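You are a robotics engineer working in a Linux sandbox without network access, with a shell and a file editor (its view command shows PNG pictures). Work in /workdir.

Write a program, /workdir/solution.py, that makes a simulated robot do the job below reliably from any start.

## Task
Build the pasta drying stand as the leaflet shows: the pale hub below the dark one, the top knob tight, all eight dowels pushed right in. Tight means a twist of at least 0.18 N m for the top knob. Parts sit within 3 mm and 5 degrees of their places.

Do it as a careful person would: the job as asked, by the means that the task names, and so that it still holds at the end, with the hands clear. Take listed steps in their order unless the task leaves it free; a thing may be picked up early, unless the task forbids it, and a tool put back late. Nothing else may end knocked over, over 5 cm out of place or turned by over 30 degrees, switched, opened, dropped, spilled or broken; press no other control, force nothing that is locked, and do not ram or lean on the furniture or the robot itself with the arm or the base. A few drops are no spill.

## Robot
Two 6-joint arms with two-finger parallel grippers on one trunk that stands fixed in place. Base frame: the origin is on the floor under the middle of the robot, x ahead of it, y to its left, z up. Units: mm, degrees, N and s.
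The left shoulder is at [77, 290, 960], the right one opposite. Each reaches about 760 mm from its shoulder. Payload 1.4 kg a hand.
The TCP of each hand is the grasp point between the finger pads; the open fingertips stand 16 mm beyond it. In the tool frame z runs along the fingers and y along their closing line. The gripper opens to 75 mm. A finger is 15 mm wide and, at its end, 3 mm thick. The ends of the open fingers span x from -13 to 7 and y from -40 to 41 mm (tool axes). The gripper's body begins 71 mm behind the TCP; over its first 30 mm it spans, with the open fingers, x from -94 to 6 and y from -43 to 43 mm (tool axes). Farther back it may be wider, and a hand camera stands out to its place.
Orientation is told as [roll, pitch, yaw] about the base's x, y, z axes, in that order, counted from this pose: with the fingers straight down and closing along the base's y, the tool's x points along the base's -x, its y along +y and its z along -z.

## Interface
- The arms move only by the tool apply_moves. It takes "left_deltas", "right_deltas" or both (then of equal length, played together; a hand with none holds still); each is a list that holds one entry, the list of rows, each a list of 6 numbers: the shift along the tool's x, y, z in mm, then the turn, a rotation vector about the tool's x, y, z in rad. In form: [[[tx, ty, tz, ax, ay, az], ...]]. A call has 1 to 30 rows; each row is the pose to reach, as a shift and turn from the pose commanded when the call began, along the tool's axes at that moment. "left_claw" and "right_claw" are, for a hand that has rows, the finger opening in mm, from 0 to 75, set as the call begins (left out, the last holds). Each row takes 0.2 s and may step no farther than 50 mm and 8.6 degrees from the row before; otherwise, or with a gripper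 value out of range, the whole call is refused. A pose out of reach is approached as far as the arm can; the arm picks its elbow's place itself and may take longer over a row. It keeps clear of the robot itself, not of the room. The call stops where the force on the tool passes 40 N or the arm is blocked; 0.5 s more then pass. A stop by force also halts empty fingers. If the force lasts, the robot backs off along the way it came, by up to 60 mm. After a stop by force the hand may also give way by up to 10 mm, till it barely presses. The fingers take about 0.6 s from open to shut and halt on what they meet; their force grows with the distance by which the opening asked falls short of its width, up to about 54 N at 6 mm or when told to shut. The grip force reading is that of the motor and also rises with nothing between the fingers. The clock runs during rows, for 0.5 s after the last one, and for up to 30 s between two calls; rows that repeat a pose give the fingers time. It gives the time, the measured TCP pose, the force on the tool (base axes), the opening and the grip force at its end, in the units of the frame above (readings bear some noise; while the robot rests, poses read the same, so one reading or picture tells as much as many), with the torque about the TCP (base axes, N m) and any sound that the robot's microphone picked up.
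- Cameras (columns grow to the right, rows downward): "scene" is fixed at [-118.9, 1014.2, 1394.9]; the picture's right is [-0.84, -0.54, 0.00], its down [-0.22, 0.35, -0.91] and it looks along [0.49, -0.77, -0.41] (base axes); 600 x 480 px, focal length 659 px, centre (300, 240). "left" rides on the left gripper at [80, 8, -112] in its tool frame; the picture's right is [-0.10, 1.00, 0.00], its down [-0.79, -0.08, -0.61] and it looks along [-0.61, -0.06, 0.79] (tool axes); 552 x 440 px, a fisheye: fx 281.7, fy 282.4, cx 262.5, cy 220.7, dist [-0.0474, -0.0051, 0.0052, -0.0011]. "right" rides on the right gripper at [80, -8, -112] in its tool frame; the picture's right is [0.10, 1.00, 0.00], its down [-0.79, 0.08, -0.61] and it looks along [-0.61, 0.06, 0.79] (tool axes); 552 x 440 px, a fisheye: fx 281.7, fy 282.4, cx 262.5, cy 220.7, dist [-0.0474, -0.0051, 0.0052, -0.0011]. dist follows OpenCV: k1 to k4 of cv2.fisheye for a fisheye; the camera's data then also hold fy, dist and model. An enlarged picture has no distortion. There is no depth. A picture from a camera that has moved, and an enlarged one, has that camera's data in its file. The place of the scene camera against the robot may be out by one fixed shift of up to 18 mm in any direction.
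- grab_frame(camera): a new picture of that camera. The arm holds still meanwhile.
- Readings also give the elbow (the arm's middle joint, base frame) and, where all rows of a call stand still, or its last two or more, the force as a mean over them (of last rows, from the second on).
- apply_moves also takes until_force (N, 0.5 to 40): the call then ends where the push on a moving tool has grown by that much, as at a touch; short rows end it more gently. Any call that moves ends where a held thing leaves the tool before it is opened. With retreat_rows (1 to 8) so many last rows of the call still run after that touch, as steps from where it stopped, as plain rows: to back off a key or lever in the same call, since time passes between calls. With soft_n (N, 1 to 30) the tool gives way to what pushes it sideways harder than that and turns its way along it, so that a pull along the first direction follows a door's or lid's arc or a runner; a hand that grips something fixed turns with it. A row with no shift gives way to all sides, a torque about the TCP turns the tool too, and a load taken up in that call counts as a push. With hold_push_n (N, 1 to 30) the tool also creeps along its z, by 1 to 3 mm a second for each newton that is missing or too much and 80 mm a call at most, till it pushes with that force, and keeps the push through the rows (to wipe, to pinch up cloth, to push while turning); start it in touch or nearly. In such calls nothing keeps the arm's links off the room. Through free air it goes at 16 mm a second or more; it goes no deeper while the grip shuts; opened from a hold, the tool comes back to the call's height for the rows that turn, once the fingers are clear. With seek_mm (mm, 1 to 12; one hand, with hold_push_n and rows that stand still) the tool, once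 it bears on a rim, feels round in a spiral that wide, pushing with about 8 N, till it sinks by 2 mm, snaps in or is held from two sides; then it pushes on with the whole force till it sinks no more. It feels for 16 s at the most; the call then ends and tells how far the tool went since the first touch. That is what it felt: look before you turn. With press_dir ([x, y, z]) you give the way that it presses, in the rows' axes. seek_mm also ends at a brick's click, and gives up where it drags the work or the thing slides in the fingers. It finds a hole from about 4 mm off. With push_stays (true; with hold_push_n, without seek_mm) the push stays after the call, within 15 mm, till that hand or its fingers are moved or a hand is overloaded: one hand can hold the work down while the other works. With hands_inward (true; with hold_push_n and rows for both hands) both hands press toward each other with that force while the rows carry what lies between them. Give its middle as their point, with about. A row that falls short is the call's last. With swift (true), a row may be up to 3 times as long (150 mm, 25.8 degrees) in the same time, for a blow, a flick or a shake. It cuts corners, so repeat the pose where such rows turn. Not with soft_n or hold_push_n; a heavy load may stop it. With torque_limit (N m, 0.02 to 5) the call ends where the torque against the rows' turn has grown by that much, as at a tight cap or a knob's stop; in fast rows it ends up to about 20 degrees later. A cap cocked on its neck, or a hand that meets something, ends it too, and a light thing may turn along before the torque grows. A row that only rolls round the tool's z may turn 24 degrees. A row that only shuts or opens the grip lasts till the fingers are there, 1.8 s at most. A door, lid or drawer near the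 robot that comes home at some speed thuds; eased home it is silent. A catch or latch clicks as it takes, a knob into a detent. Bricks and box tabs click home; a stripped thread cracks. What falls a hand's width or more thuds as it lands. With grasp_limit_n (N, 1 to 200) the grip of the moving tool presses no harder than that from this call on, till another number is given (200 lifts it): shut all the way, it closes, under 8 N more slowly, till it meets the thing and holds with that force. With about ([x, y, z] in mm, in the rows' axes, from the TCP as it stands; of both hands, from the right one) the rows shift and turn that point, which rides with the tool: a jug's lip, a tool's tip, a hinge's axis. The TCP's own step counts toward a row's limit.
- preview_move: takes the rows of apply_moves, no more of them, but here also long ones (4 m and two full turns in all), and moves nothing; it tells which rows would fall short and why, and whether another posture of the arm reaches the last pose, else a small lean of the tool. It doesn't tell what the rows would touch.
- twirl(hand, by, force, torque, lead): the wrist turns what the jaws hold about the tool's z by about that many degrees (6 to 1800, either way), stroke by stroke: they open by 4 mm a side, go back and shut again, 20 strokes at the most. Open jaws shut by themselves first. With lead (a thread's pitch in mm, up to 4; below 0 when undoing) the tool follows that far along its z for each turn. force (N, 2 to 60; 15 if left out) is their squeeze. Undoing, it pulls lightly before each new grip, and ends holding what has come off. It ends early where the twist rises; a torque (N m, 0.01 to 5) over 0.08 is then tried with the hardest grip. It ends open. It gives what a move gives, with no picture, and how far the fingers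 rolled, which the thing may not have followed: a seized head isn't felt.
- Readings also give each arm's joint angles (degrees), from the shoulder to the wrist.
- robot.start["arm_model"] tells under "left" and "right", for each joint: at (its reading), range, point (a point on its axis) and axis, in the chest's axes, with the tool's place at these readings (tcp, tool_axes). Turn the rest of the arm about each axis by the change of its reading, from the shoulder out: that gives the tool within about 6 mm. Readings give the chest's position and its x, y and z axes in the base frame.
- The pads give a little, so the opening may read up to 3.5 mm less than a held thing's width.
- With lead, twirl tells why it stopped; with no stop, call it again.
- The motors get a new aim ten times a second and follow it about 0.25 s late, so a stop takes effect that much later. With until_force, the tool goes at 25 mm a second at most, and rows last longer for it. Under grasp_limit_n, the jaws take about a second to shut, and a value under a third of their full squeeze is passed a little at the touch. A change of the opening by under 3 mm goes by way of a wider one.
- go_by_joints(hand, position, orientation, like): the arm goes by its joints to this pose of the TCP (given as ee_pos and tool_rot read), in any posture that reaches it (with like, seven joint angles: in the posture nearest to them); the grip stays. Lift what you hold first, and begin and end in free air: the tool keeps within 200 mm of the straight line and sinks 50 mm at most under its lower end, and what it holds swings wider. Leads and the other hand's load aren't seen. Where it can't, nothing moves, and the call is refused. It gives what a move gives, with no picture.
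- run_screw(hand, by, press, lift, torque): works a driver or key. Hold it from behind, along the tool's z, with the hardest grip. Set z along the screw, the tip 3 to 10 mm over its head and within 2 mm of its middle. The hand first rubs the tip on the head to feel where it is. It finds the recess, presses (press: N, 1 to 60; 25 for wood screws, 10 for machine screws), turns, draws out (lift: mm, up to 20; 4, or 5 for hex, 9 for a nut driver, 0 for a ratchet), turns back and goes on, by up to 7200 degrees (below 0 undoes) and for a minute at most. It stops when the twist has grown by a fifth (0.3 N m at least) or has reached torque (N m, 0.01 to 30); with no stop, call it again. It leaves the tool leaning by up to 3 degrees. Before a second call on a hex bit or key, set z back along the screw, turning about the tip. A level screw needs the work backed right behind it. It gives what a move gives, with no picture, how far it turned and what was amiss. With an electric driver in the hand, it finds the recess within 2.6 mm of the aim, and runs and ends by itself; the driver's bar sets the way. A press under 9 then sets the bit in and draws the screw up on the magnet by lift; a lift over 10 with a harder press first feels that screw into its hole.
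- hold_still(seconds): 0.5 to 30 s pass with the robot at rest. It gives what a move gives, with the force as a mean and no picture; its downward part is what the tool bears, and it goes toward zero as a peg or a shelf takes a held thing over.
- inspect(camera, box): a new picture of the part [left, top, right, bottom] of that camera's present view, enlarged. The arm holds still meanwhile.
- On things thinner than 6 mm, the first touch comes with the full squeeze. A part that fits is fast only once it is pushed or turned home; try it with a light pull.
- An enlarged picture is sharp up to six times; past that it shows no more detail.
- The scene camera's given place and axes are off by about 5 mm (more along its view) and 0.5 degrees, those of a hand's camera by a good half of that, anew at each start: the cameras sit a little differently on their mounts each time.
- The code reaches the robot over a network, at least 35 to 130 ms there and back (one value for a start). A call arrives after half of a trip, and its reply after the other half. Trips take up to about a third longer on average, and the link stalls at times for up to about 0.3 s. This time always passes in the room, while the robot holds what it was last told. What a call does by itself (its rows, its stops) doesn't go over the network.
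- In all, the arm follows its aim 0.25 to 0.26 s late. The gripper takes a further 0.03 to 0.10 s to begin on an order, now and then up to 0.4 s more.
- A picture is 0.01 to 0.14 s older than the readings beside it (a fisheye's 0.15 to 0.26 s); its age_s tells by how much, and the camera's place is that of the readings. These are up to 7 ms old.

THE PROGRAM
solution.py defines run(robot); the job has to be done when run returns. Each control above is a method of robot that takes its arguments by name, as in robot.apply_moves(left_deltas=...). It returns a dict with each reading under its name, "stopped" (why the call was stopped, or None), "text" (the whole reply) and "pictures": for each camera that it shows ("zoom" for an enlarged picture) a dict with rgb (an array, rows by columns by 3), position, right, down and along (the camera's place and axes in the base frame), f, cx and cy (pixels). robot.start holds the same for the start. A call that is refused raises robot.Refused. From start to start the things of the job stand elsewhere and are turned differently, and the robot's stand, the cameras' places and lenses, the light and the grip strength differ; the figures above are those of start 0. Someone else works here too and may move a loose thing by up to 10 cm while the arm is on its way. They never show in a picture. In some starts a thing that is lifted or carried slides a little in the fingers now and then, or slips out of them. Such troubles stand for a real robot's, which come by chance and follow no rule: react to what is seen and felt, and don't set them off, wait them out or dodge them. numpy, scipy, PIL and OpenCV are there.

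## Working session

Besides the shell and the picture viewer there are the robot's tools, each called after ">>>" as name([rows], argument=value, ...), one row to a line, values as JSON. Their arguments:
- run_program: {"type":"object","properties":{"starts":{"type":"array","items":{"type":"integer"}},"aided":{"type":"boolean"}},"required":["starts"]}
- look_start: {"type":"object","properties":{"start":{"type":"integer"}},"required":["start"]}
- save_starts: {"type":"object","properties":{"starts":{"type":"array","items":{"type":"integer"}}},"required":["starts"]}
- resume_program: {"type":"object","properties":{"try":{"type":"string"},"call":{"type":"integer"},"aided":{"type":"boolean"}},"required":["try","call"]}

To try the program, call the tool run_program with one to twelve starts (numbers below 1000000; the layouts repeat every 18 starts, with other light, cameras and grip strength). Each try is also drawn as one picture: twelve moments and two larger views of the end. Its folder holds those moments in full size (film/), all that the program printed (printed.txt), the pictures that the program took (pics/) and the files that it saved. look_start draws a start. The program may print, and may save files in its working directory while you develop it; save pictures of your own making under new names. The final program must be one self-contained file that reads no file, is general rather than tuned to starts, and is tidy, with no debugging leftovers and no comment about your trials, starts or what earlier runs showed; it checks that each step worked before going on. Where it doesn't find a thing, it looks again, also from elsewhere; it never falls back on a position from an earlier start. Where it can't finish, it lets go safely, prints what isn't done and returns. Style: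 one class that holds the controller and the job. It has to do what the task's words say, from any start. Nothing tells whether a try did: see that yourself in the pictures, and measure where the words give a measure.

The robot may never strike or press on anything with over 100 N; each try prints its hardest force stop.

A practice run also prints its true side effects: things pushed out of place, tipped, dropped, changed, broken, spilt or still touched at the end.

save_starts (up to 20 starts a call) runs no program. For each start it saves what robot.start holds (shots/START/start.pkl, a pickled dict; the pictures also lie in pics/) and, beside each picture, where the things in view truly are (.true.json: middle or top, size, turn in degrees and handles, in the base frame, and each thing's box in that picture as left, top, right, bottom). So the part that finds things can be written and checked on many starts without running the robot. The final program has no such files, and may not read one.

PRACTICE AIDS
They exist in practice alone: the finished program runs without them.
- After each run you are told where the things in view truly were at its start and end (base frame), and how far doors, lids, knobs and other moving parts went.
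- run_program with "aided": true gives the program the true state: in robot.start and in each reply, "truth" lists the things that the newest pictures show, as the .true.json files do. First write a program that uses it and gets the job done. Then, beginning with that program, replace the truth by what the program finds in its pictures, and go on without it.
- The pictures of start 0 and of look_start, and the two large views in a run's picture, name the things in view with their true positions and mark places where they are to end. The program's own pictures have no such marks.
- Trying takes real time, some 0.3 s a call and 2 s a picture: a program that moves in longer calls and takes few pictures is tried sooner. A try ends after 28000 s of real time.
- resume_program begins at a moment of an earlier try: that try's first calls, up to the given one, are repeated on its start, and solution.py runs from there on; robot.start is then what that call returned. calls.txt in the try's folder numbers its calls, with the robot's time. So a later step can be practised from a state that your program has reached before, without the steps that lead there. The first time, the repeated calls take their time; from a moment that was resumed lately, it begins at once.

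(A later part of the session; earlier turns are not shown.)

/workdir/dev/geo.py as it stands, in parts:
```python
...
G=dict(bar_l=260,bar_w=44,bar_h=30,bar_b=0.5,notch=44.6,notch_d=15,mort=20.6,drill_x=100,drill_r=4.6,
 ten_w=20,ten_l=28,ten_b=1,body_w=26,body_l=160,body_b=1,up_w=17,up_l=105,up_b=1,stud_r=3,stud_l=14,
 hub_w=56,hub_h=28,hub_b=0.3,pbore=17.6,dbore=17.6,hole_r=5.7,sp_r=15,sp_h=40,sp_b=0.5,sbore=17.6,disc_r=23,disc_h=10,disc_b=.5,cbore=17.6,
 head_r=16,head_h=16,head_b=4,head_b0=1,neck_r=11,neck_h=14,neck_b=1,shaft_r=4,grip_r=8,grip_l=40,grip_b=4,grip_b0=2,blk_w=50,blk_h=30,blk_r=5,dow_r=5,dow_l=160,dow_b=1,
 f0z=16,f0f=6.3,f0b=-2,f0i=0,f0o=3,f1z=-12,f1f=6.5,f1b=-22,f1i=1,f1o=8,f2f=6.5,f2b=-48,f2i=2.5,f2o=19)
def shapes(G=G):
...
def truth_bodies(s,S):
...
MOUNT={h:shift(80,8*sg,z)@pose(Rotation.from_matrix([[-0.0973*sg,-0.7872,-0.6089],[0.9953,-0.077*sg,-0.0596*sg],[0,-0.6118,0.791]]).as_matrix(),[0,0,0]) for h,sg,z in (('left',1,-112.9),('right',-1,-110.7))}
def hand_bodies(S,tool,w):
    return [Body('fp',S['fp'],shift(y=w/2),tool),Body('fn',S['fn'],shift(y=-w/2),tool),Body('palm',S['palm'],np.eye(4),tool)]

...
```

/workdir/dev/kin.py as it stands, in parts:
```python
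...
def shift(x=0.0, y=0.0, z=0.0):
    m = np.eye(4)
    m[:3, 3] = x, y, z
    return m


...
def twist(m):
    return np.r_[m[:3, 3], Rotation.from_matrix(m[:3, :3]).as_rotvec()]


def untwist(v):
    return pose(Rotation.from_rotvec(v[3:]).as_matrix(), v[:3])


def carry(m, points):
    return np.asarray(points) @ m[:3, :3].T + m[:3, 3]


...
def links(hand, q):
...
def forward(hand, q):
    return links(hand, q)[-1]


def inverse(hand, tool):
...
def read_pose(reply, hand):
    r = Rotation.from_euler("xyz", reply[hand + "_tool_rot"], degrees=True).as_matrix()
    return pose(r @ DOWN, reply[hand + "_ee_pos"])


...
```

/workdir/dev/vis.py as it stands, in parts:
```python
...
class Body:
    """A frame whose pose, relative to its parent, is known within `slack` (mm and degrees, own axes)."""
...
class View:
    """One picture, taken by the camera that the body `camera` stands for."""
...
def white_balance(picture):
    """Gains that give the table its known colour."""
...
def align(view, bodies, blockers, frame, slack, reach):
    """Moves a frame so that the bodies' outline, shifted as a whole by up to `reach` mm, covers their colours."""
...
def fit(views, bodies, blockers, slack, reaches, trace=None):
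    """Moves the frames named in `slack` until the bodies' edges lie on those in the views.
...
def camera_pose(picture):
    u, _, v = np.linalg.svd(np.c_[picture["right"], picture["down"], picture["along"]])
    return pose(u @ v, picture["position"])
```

View /workdir/v/a.png

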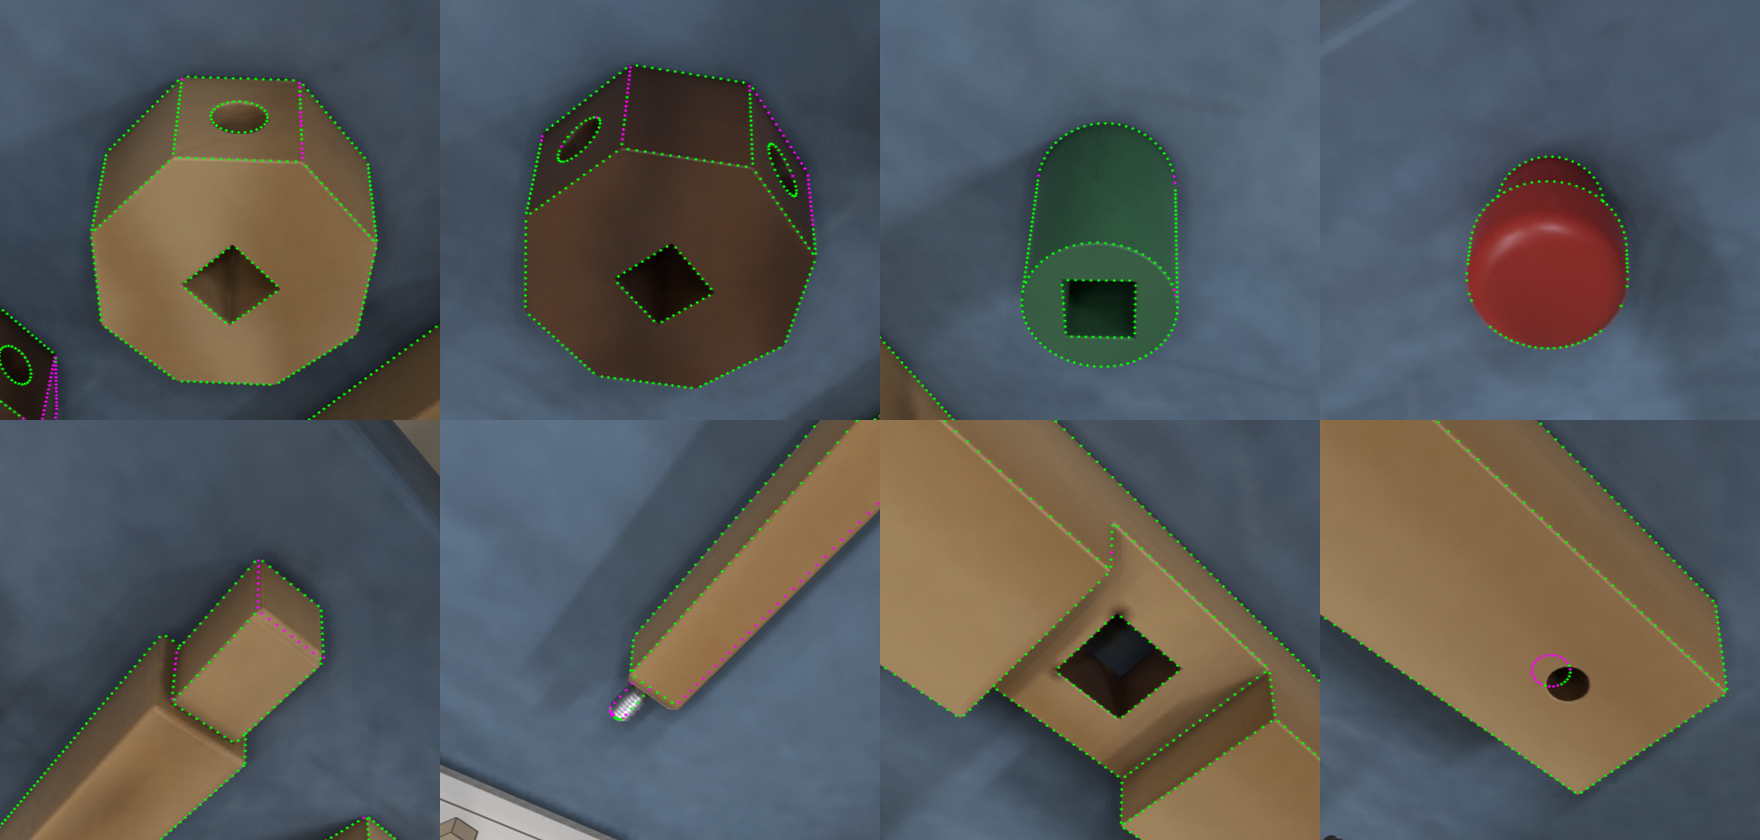

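```bash
cd /workdir; cat >> dev/geo.py <<'E'
G.update(bar_b=0.5,notch=44.7,mort=18.65,drill_x=105,drill_r=4.3,ten_w=18,ten_l=28.5,ten_b=0.8,body_b=1.7,up_w=14,up_b=0.5,hub_b=0.4,pbore=14.5,dbore=14.5,sbore=14.5,cbore=14.5,hole_r=5.32,sp_r=15.78,sp_b=.4,disc_b=.4,head_r=16.9,head_h=14,head_b=5,head_b0=.5,neck_r=12,neck_h=17,neck_b=1,stud_l=14.5,stud_r=2.8,grip_b0=1.5)
E
cat > dev/t6.py <<'E'
import sys,glob,time,pickle
sys.path.insert(0,'/workdir/dev')
from geofit import *
np.set_printoptions(precision=2,suppress=True,linewidth=200)
cv2.setNumThreads(1)
S=shapes(G); out={}
for s in map(int,sys.argv[1:]):
  L=pickle.load(open(f'/workdir/runs/006_start{s}/log.pkl','rb')); d=pickle.load(open(f'/workdir/shots/{s}/start.pkl','rb'))
  B=truth_bodies(s,S)
  for h in SIDE:
    wb=white_balance(d['pictures'][h])
    tool=Body('tool'); cam=Body('cam',None,MOUNT[h],tool); H=hand_bodies(S,tool,75)
    V=[View(l['pic'],cam,wb) for l in L if l['hand']==h][:4]
    align(V[0],H[:2],H,cam,[3,3,3,.3,.3,.3],8); fit(V,H[:2],H,{cam:[3,3,3,.1,.1,.1]},[3,2,1.5,1])
    E=None; R=[]
    for l in [l for l in L if l['hand']==h]:
        T=read_pose(l['r'],h); v=View(l['pic'],cam,wb); best=None
        for e in ([untwist(np.median([x[2] for x in R],0))] if len(R)>2 else [rot('z',a) for a in (-5,-2.5,0,2.5,5)]):
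            tool.local=T@e
            align(v,B,B+H,tool,[5,5,5,2,2,2],40)
            q,cov=fit([v],B,B+H,{tool:[10,10,10,4,4,4]},[12,10,8,6,5,4,3,2,1.5,1.5])
            n=sum(x[1] for x in q.values()); f=n/max(sum(x[1]/max(x[0],.01) for x in q.values()),1)
            if best is None or n>best[0]: best=(n,f,tool.local,cov)
        e=twist(inv(T)@best[2])
        if best[1]>0.65: R.append((T,best[2],e,best[3],l['cmd'],inv(T)@camera_pose(l['pic']),cam.local))
    out[s,h]=R
    print(s,h,len(R),'mount',cam.local[:3,3]-MOUNT[h][:3,3])
pickle.dump(out,open(f'/workdir/dev/err{sys.argv[1]}.pkl','wb'))
E
export OMP_NUM_THREADS=1 OPENBLAS_NUM_THREADS=1; time (python3 dev/t6.py 8 3 & python3 dev/t6.py 12 5; wait); cat > dev/t7.py <<'E'
import sys,pickle
sys.path.insert(0,'/workdir/dev')
from geo import *
np.set_printoptions(precision=2,suppress=True,linewidth=200,floatmode='fixed',sign=' ')
D={**pickle.load(open('/workdir/dev/err8.pkl','rb')),**pickle.load(open('/workdir/dev/err12.pkl','rb'))}
K=np.array([1,1,1,57.3,57.3,57.3])
for (s,h),R in D.items():
    E=np.array([r[2] for r in R])*K; dq=np.array([inverse(h,r[1])-inverse(h,r[0]) for r in R])
    print(s,h,'tool',E.mean(0),E.std(0),'\n      joint',dq.mean(0),dq.std(0), 'camrel sd',np.std([r[5][:3,3] for r in R],0))
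for r in D[3,'right']: print(inverse('right',r[0]).round(0),r[2]*K,inverse('right',r[1])-inverse('right',r[0]))
E
python3 dev/t7.py
```

```text
12 left 16 mount [ 3.23  2.08 -2.22]
12 right 16 mount [ 1.93  1.25 -3.99]
5 left 16 mount [-2.06 -3.45  1.15]
5 right 16 mount [ 2.97  1.35 -1.45]
8 left 15 mount [ 2.5   1.33 -0.16]
8 right 16 mount [ 1.2  -1.79  0.07]
3 left 16 mount [-2.05  1.46 -1.42]
3 right 16 mount [ 2.47 -0.73 -3.57]
8 left tool [ 3.03  3.69  4.83 -0.29  3.95  0.77] [ 2.83  5.25  2.40  1.29  0.35  0.43] 
      joint [ 0.14  3.88 -4.12  4.31  1.11 -1.02] [ 0.71  0.61  1.74  1.41  0.14  0.80] camrel sd [ 0.49  0.30  0.17]
8 right tool [-1.72  0.11  0.43  0.49 -0.42 -1.46] [ 1.00  0.94  0.72  0.27  0.23  0.18] 
      joint [ 0.33 -0.26  0.38 -0.71  0.29 -1.14] [ 0.21  0.52  0.67  0.44  0.25  0.22] camrel sd [ 0.31  0.42  0.19]
3 left tool [ 2.34  2.22  3.16  0.79  2.06 -1.71] [ 2.29  3.81  0.86  0.90  0.68  0.28] 
      joint [-0.78  2.13 -2.07  2.40 -0.79  0.72] [ 0.39  0.34  0.92  0.76  0.36  0.44] camrel sd [ 0.36  0.15  0.19]
3 right tool [-2.42 -0.62  0.07  0.90  0.10 -3.46] [ 1.44  1.21  1.00  0.32  0.42  0.10] 
      joint [ 0.90  0.23 -0.30 -0.04  1.19 -2.58] [ 0.22  0.56  0.69  0.38  0.27  0.20] camrel sd [ 0.37  0.26  0.23]
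12 left tool [-0.50  1.37  1.81 -2.01  0.89  2.47] [ 1.34  1.66  1.66  0.48  0.56  0.15] 
      joint [ 1.19  0.73 -0.76  0.51  2.60 -1.40] [ 0.26  0.51  0.79  0.50  0.40  0.25] camrel sd [ 0.25  0.24  0.17]
12 right tool [ 1.07 -2.89  3.98  0.63  3.03 -0.16] [ 3.25  6.23  2.55  1.76  0.98  0.77] 
      joint [ 0.36  3.00 -3.12  3.29  1.97  0.26] [ 1.03  0.90  2.28  1.52  0.23  1.06] camrel sd [ 0.43  0.33  0.18]
5 left tool [ 0.74  0.77  2.96 -2.50  1.20 -0.41] [ 1.19  2.23  2.14  0.64  0.74  0.18] 
      joint [ 1.20  0.92 -0.69  0.56  3.14  1.47] [ 0.25  0.40  0.62  0.51  0.35  0.33] camrel sd [ 0.29  0.19  0.15]
5 right tool [-3.71  0.62 -1.44  1.56 -1.10 -3.11] [ 2.20  2.78  1.36  0.77  0.75  0.40] 
      joint [ 1.20 -1.04  1.08 -1.78  1.51 -2.00] [ 0.39  0.56  0.85  0.57  0.42  0.42] camrel sd [ 0.32  0.28  0.22]
[  41.00   40.00   61.00   70.00  121.00   64.00] [-0.57 -0.87  0.38  0.60 -0.97 -3.47] [ 0.42  0.78 -1.03  0.59  1.20 -2.93]
[ -5.00  13.00  86.00  81.00  96.00 -10.00] [-1.83  0.87 -0.16  0.99 -0.37 -3.50] [ 1.12 -0.24  0.35 -0.55  0.90 -2.44]
[ 15.00  23.00  76.00  73.00  84.00 -59.00] [-2.27 -1.19  0.27  0.75  0.62 -3.35] [ 0.79 -0.37  0.64 -0.68  1.03 -2.54]
[ 33.00  48.00  44.00  84.00 101.00 -15.00] [-4.10  0.93  0.52  1.13  0.08 -3.46] [ 0.91  0.81 -1.02  0.14  1.18 -2.58]
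[ 34.00  16.00  94.00  61.00  79.00  14.00] [-2.49 -2.09  1.88  1.34 -0.25 -3.45] [ 0.67  0.60 -0.63 -0.03  1.46 -2.78]
[  48.00   29.00   78.00   54.00  108.00   14.00] [-2.14 -0.65  0.88  1.12 -0.14 -3.62] [ 0.58  0.94 -1.17  0.54  1.32 -3.01]
[-10.00  30.00  79.00  54.00  86.00 -69.00] [-1.75 -0.74 -0.43  0.46  0.72 -3.19] [ 0.62 -0.41  0.71 -0.52  1.02 -2.58]
[ 41.00  12.00  86.00  61.00  86.00   9.00] [-2.30 -0.93  1.34  1.16 -0.07 -3.50] [ 0.77  0.68 -0.84  0.21  1.44 -2.78]
[  6.00   9.00  89.00  73.00  96.00 -65.00] [-4.84 -1.31 -1.08  0.37  0.43 -3.57] [ 1.14  0.05 -0.07 -0.02  0.71 -2.45]
[ 35.00   0.00 115.00  42.00  77.00  -5.00] [-2.05 -1.37  0.92  1.34  0.16 -3.57] [ 1.07  0.28 -0.45 -0.04  1.77 -2.56]
[-18.00 -12.00 106.00  62.00  67.00 -53.00] [-1.00  0.69 -0.11  0.49  0.41 -3.43] [ 1.02 -0.75  0.56 -0.35  1.04 -2.36]
[ 22.00  31.00  71.00  75.00 104.00  -6.00] [-3.43  1.45 -1.17  1.06 -0.14 -3.56] [ 1.05  0.55 -0.74  0.17  1.09 -2.55]
[ 31.00  14.00  84.00  83.00 101.00 -40.00] [-5.77 -2.95 -2.30  0.90  0.62 -3.45] [ 1.15  1.01 -1.37  0.47  1.06 -2.30]
[ 35.00  13.00  99.00  55.00  87.00 -12.00] [-2.51 -1.73  0.75  1.33  0.33 -3.53] [ 0.90  0.50 -0.56  0.03  1.57 -2.65]
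[-16.00  -8.00 101.00  62.00  87.00 -36.00] [-1.31  0.95 -0.11  0.52  0.12 -3.42] [ 1.09 -0.45  0.53 -0.35  0.94 -2.42]
[-11.00 -18.00 121.00  52.00  82.00 -17.00] [-0.29 -1.00 -0.37  0.92  0.03 -3.33] [ 1.04 -0.38  0.22 -0.22  1.33 -2.35]
real	1m47.767s
user	3m21.702s
sys	0m0.924s
```

```bash
cd /workdir; cat > dev/t7.py <<'E'
import sys,pickle
sys.path.insert(0,'/workdir/dev')
from geo import *
from scipy.optimize import least_squares
np.set_printoptions(precision=2,suppress=True,linewidth=200,floatmode='fixed',sign=' ')
D={**pickle.load(open('/workdir/dev/err8.pkl','rb')),**pickle.load(open('/workdir/dev/err12.pkl','rb'))}
K=np.array([1,1,1,57.3,57.3,57.3])
def grav(h,q):
    F=links(h,q); s=SIDE[h]
    ax=[F[0][:3,2]*s,F[1][:3,1],F[2][:3,1],F[3][:3,1],-s*F[4][:3,2],s*F[5][:3,0]]
    com=[(1,[0,0,132],1.3),(2,[122,0,55],1.0),(3,[55,0,40],.45),(4,[5,0,0],.4),(5,[70,0,0],.7)]
    t=np.zeros(6)
    for k,c,m in com:
        p=carry(F[k],c)
        for j in range(k+1): t[j]+=np.cross(p-F[j][:3,3],[0,0,-9.81*m])@ax[j]/1000
    return t
for name,use in (('off',[0]),('off+tool',[0,1]),('off+tool+grav',[0,1,2]),('off+tool+grav+base',[0,1,2,3]),('off+tool+back',[0,1,4]),('off+tool+grav+back',[0,1,2,4])):
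  print(name); RR=[]
  for (s,h),R in D.items():
    Q=[inverse(h,r[0]) for r in R]; Gv=[grav(h,q) for q in Q]; Sg=[np.clip((inverse(h,r[4])-q)/0.3,-1,1) for r,q in zip(R,Q)]
    def pred(x,i):
        x=x.reshape(5,6)*np.isin(np.arange(5),use)[:,None]
        return shift(0,0,900)@untwist(x[3]/K)@shift(0,0,-900)@forward(h,Q[i]+x[0]+x[2]*Gv[i]+x[4]*Sg[i])@untwist(x[1]/K)
    def res(x): return np.r_[np.concatenate([twist(inv(pred(x,i))@r[1])*K/[.7,.7,.7,.12,.12,.12] for i,r in enumerate(R)]),x/np.r_[[4]*6,1,1,1,.4,.4,.4,[.5]*6,2,2,2,.3,.3,.3,[.5]*6]]
    x=least_squares(res,np.zeros(30),loss='soft_l1').x
    E=np.array([twist(inv(pred(x,i))@r[1])*K for i,r in enumerate(R)]); RR.append(E)
    if len(use)==4 and 4 in use or name=='off+tool': print(s,h,*x.reshape(5,6)[use])
  print('   rms',np.vstack(RR).std(0),'mad',1.48*np.median(np.abs(np.vstack(RR)),0))
E
export OMP_NUM_THREADS=1 OPENBLAS_NUM_THREADS=1; time python3 dev/t7.py
```

```text
off
   rms [ 2.07  2.98  2.30  0.32  0.26  0.15] mad [ 1.54  2.48  1.26  0.25  0.24  0.15]
off+tool
8 left [-0.10  2.35 -1.44  2.89  0.76 -1.32] [-5.63  1.74 -0.35 -0.22  0.29 -0.09]
8 right [-0.05 -0.19  0.81 -1.04 -0.11 -1.42] [-1.54  1.21 -2.06  0.42 -0.07 -0.11]
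3 left [-0.72  1.16 -0.82  2.16 -1.30  0.65] [-4.05  2.94  1.36 -0.55 -0.03 -0.13]
3 right [ 0.40  0.28  0.13 -0.22  0.87 -2.96] [-2.45  1.33 -1.69  0.36 -0.25 -0.13]
12 left [ 0.83  0.35  0.08  0.24  2.01 -1.68] [-2.78 -0.29 -0.28 -0.50 -0.13  0.05]
12 right [ 0.11  1.00 -0.11  2.35  1.85 -0.06] [-8.60 -3.64  0.03  0.08 -0.00  0.11]
5 left [ 0.86  0.65 -0.04  0.42  2.64  1.16] [-2.36 -0.23 -0.09 -0.42 -0.22  0.02]
5 right [ 0.70 -0.43  0.76 -1.89  1.20 -2.38] [-0.30  3.10 -1.98  0.26 -0.18 -0.15]
   rms [ 1.47  2.70  1.81  0.27  0.21  0.14] mad [ 1.04  1.82  1.04  0.20  0.17  0.13]
off+tool+grav
   rms [ 1.44  2.64  1.47  0.26  0.22  0.15] mad [ 0.98  1.62  0.76  0.16  0.15  0.13]
off+tool+grav+base
   rms [ 0.59  0.92  0.68  0.14  0.12  0.13] mad [ 0.44  0.92  0.52  0.10  0.10  0.13]
off+tool+back
   rms [ 1.43  2.65  1.70  0.27  0.20  0.10] mad [ 1.25  1.59  1.04  0.19  0.17  0.11]
off+tool+grav+back
8 left [-0.10  3.20 -4.79  3.16  0.80 -1.31] [-5.04  1.23 -0.37 -0.18  0.24 -0.08] [ 0.00 -0.09  0.51  0.06  0.93 -0.00] [-0.09 -0.03  0.14  0.36  0.08 -0.03]
8 right [ 0.07 -0.52  0.32 -0.82 -0.02 -1.32] [-1.21  0.98 -0.56  0.38 -0.12 -0.10] [ 0.00  0.04  0.03  0.25  0.13 -0.00] [-0.16 -0.00 -0.00 -0.03 -0.10 -0.08]
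3 left [-0.83  1.65 -0.98  1.80 -1.23  0.56] [-3.26  1.57  0.87 -0.41 -0.11 -0.11] [-0.00 -0.03 -0.01  0.63  1.11  0.00] [-0.20 -0.06 -0.10  0.09  0.01 -0.08]
3 right [ 0.49 -0.11 -1.59 -0.05  0.92 -2.89] [-2.51  1.08 -0.42  0.33 -0.27 -0.12] [ 0.00  0.04  0.28  0.17  0.32  0.00] [-0.20  0.01  0.03  0.02 -0.04 -0.06]
12 left [ 0.73  0.20  0.54 -0.03  2.11 -1.73] [-2.67 -1.45 -0.06 -0.30 -0.13  0.12] [-0.00  0.02 -0.10  0.51  0.26 -0.00] [-0.18 -0.01  0.02  0.02 -0.11 -0.05]
12 right [-0.03  1.75 -4.68  2.49  1.74 -0.24] [-7.54 -2.10  0.27  0.14  0.02  0.10] [ 0.00 -0.05  0.71  0.30 -0.46 -0.00] [-0.28 -0.05 -0.00 -0.10 -0.07 -0.08]
5 left [ 0.86  0.25 -1.28  0.31  2.78  1.20] [-2.73 -0.98  0.45 -0.22 -0.28  0.07] [-0.00  0.04  0.22  0.31  0.59  0.00] [-0.18 -0.08 -0.02  0.02 -0.04 -0.08]
5 right [ 0.86 -1.13  2.67 -1.76  1.25 -2.23] [-0.18  2.33 -0.33  0.26 -0.25 -0.14] [ 0.00  0.07 -0.39  0.69  0.51 -0.00] [-0.16 -0.05 -0.01  0.00 -0.10  0.02]
   rms [ 1.39  2.60  1.36  0.26  0.20  0.10] mad [ 1.13  1.48  0.77  0.15  0.13  0.10]
real	0m47.595s
user	0m47.478s
sys	0m0.040s
```

```bash
cd /workdir; ls -la . dev runs; wc -l dev/*.py
```

```text
.:
total 40
drwxr-xr-x  8 agent agent 4096 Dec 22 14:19 .
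drwxr-xr-x 22 root  root  4096 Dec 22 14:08 ..
drwxr-xr-x  3 agent agent 4096 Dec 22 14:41 dev
drwxr-xr-x  2 agent agent 4096 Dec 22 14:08 pics
drwxr-xr-x 12 agent agent 4096 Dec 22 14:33 runs
drwxr-xr-x 20 agent agent 4096 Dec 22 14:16 shots
-rw-r--r--  1 agent agent 2359 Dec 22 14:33 solution.py
drwxr-xr-x  3 agent agent 4096 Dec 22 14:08 start0
drwxr-xr-x  2 agent agent 4096 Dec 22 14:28 v

dev:
total 228
drwxr-xr-x 3 agent agent  4096 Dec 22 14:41 .
drwxr-xr-x 8 agent agent  4096 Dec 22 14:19 ..
-rw-r--r-- 1 agent agent  1439 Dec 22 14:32 G.pkl
drwxr-xr-x 2 agent agent  4096 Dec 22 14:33 __pycache__
-rw-r--r-- 1 agent agent 68057 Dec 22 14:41 err12.pkl
-rw-r--r-- 1 agent agent 67011 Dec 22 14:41 err8.pkl
-rw-r--r-- 1 agent agent  1158 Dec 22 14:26 exp1.py
-rw-r--r-- 1 agent agent  2359 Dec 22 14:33 exp2.py
-rw-r--r-- 1 agent agent  6160 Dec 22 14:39 geo.py
-rw-r--r-- 1 agent agent  1874 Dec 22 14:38 geofit.py
-rw-r--r-- 1 agent agent  2744 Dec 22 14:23 kin.py
-rw-r--r-- 1 agent agent   926 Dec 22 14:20 kin0.py
-rw-r--r-- 1 agent agent   617 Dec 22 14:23 t1.py
-rw-r--r-- 1 agent agent  1841 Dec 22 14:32 t2.py
-rw-r--r-- 1 agent agent  1115 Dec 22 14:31 t3.py
-rw-r--r-- 1 agent agent  1970 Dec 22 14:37 t4.py
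-rw-r--r-- 1 agent agent  1736 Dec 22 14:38 t5.py
-rw-r--r-- 1 agent agent  1517 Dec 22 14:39 t6.py
-rw-r--r-- 1 agent agent  1755 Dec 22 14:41 t7.py
-rw-r--r-- 1 agent agent 17844 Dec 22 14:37 vis.py

runs:
total 48
drwxr-xr-x 12 agent agent 4096 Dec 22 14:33 .
drwxr-xr-x  8 agent agent 4096 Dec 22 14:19 ..
drwxr-xr-x  4 agent agent 4096 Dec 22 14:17 002_start2
drwxr-xr-x  4 agent agent 4096 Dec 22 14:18 003_start8
drwxr-xr-x  4 agent agent 4096 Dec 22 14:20 004_start8
drwxr-xr-x  4 agent agent 4096 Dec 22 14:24 005_start3
drwxr-xr-x  4 agent agent 4096 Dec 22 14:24 005_start8
drwxr-xr-x  4 agent agent 4096 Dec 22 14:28 006_start12
drwxr-xr-x  4 agent agent 4096 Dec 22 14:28 006_start3
drwxr-xr-x  4 agent agent 4096 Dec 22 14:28 006_start5
drwxr-xr-x  4 agent agent 4096 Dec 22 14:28 006_start8
drwxr-xr-x  4 agent agent 4096 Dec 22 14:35 007_start8
   26 dev/exp1.py
   47 dev/exp2.py
   88 dev/geo.py
   37 dev/geofit.py
   92 dev/kin.py
   19 dev/kin0.py
   12 dev/t1.py
   32 dev/t2.py
   24 dev/t3.py
   34 dev/t4.py
   28 dev/t5.py
   28 dev/t6.py
   28 dev/t7.py
  344 dev/vis.py
  839 total
```

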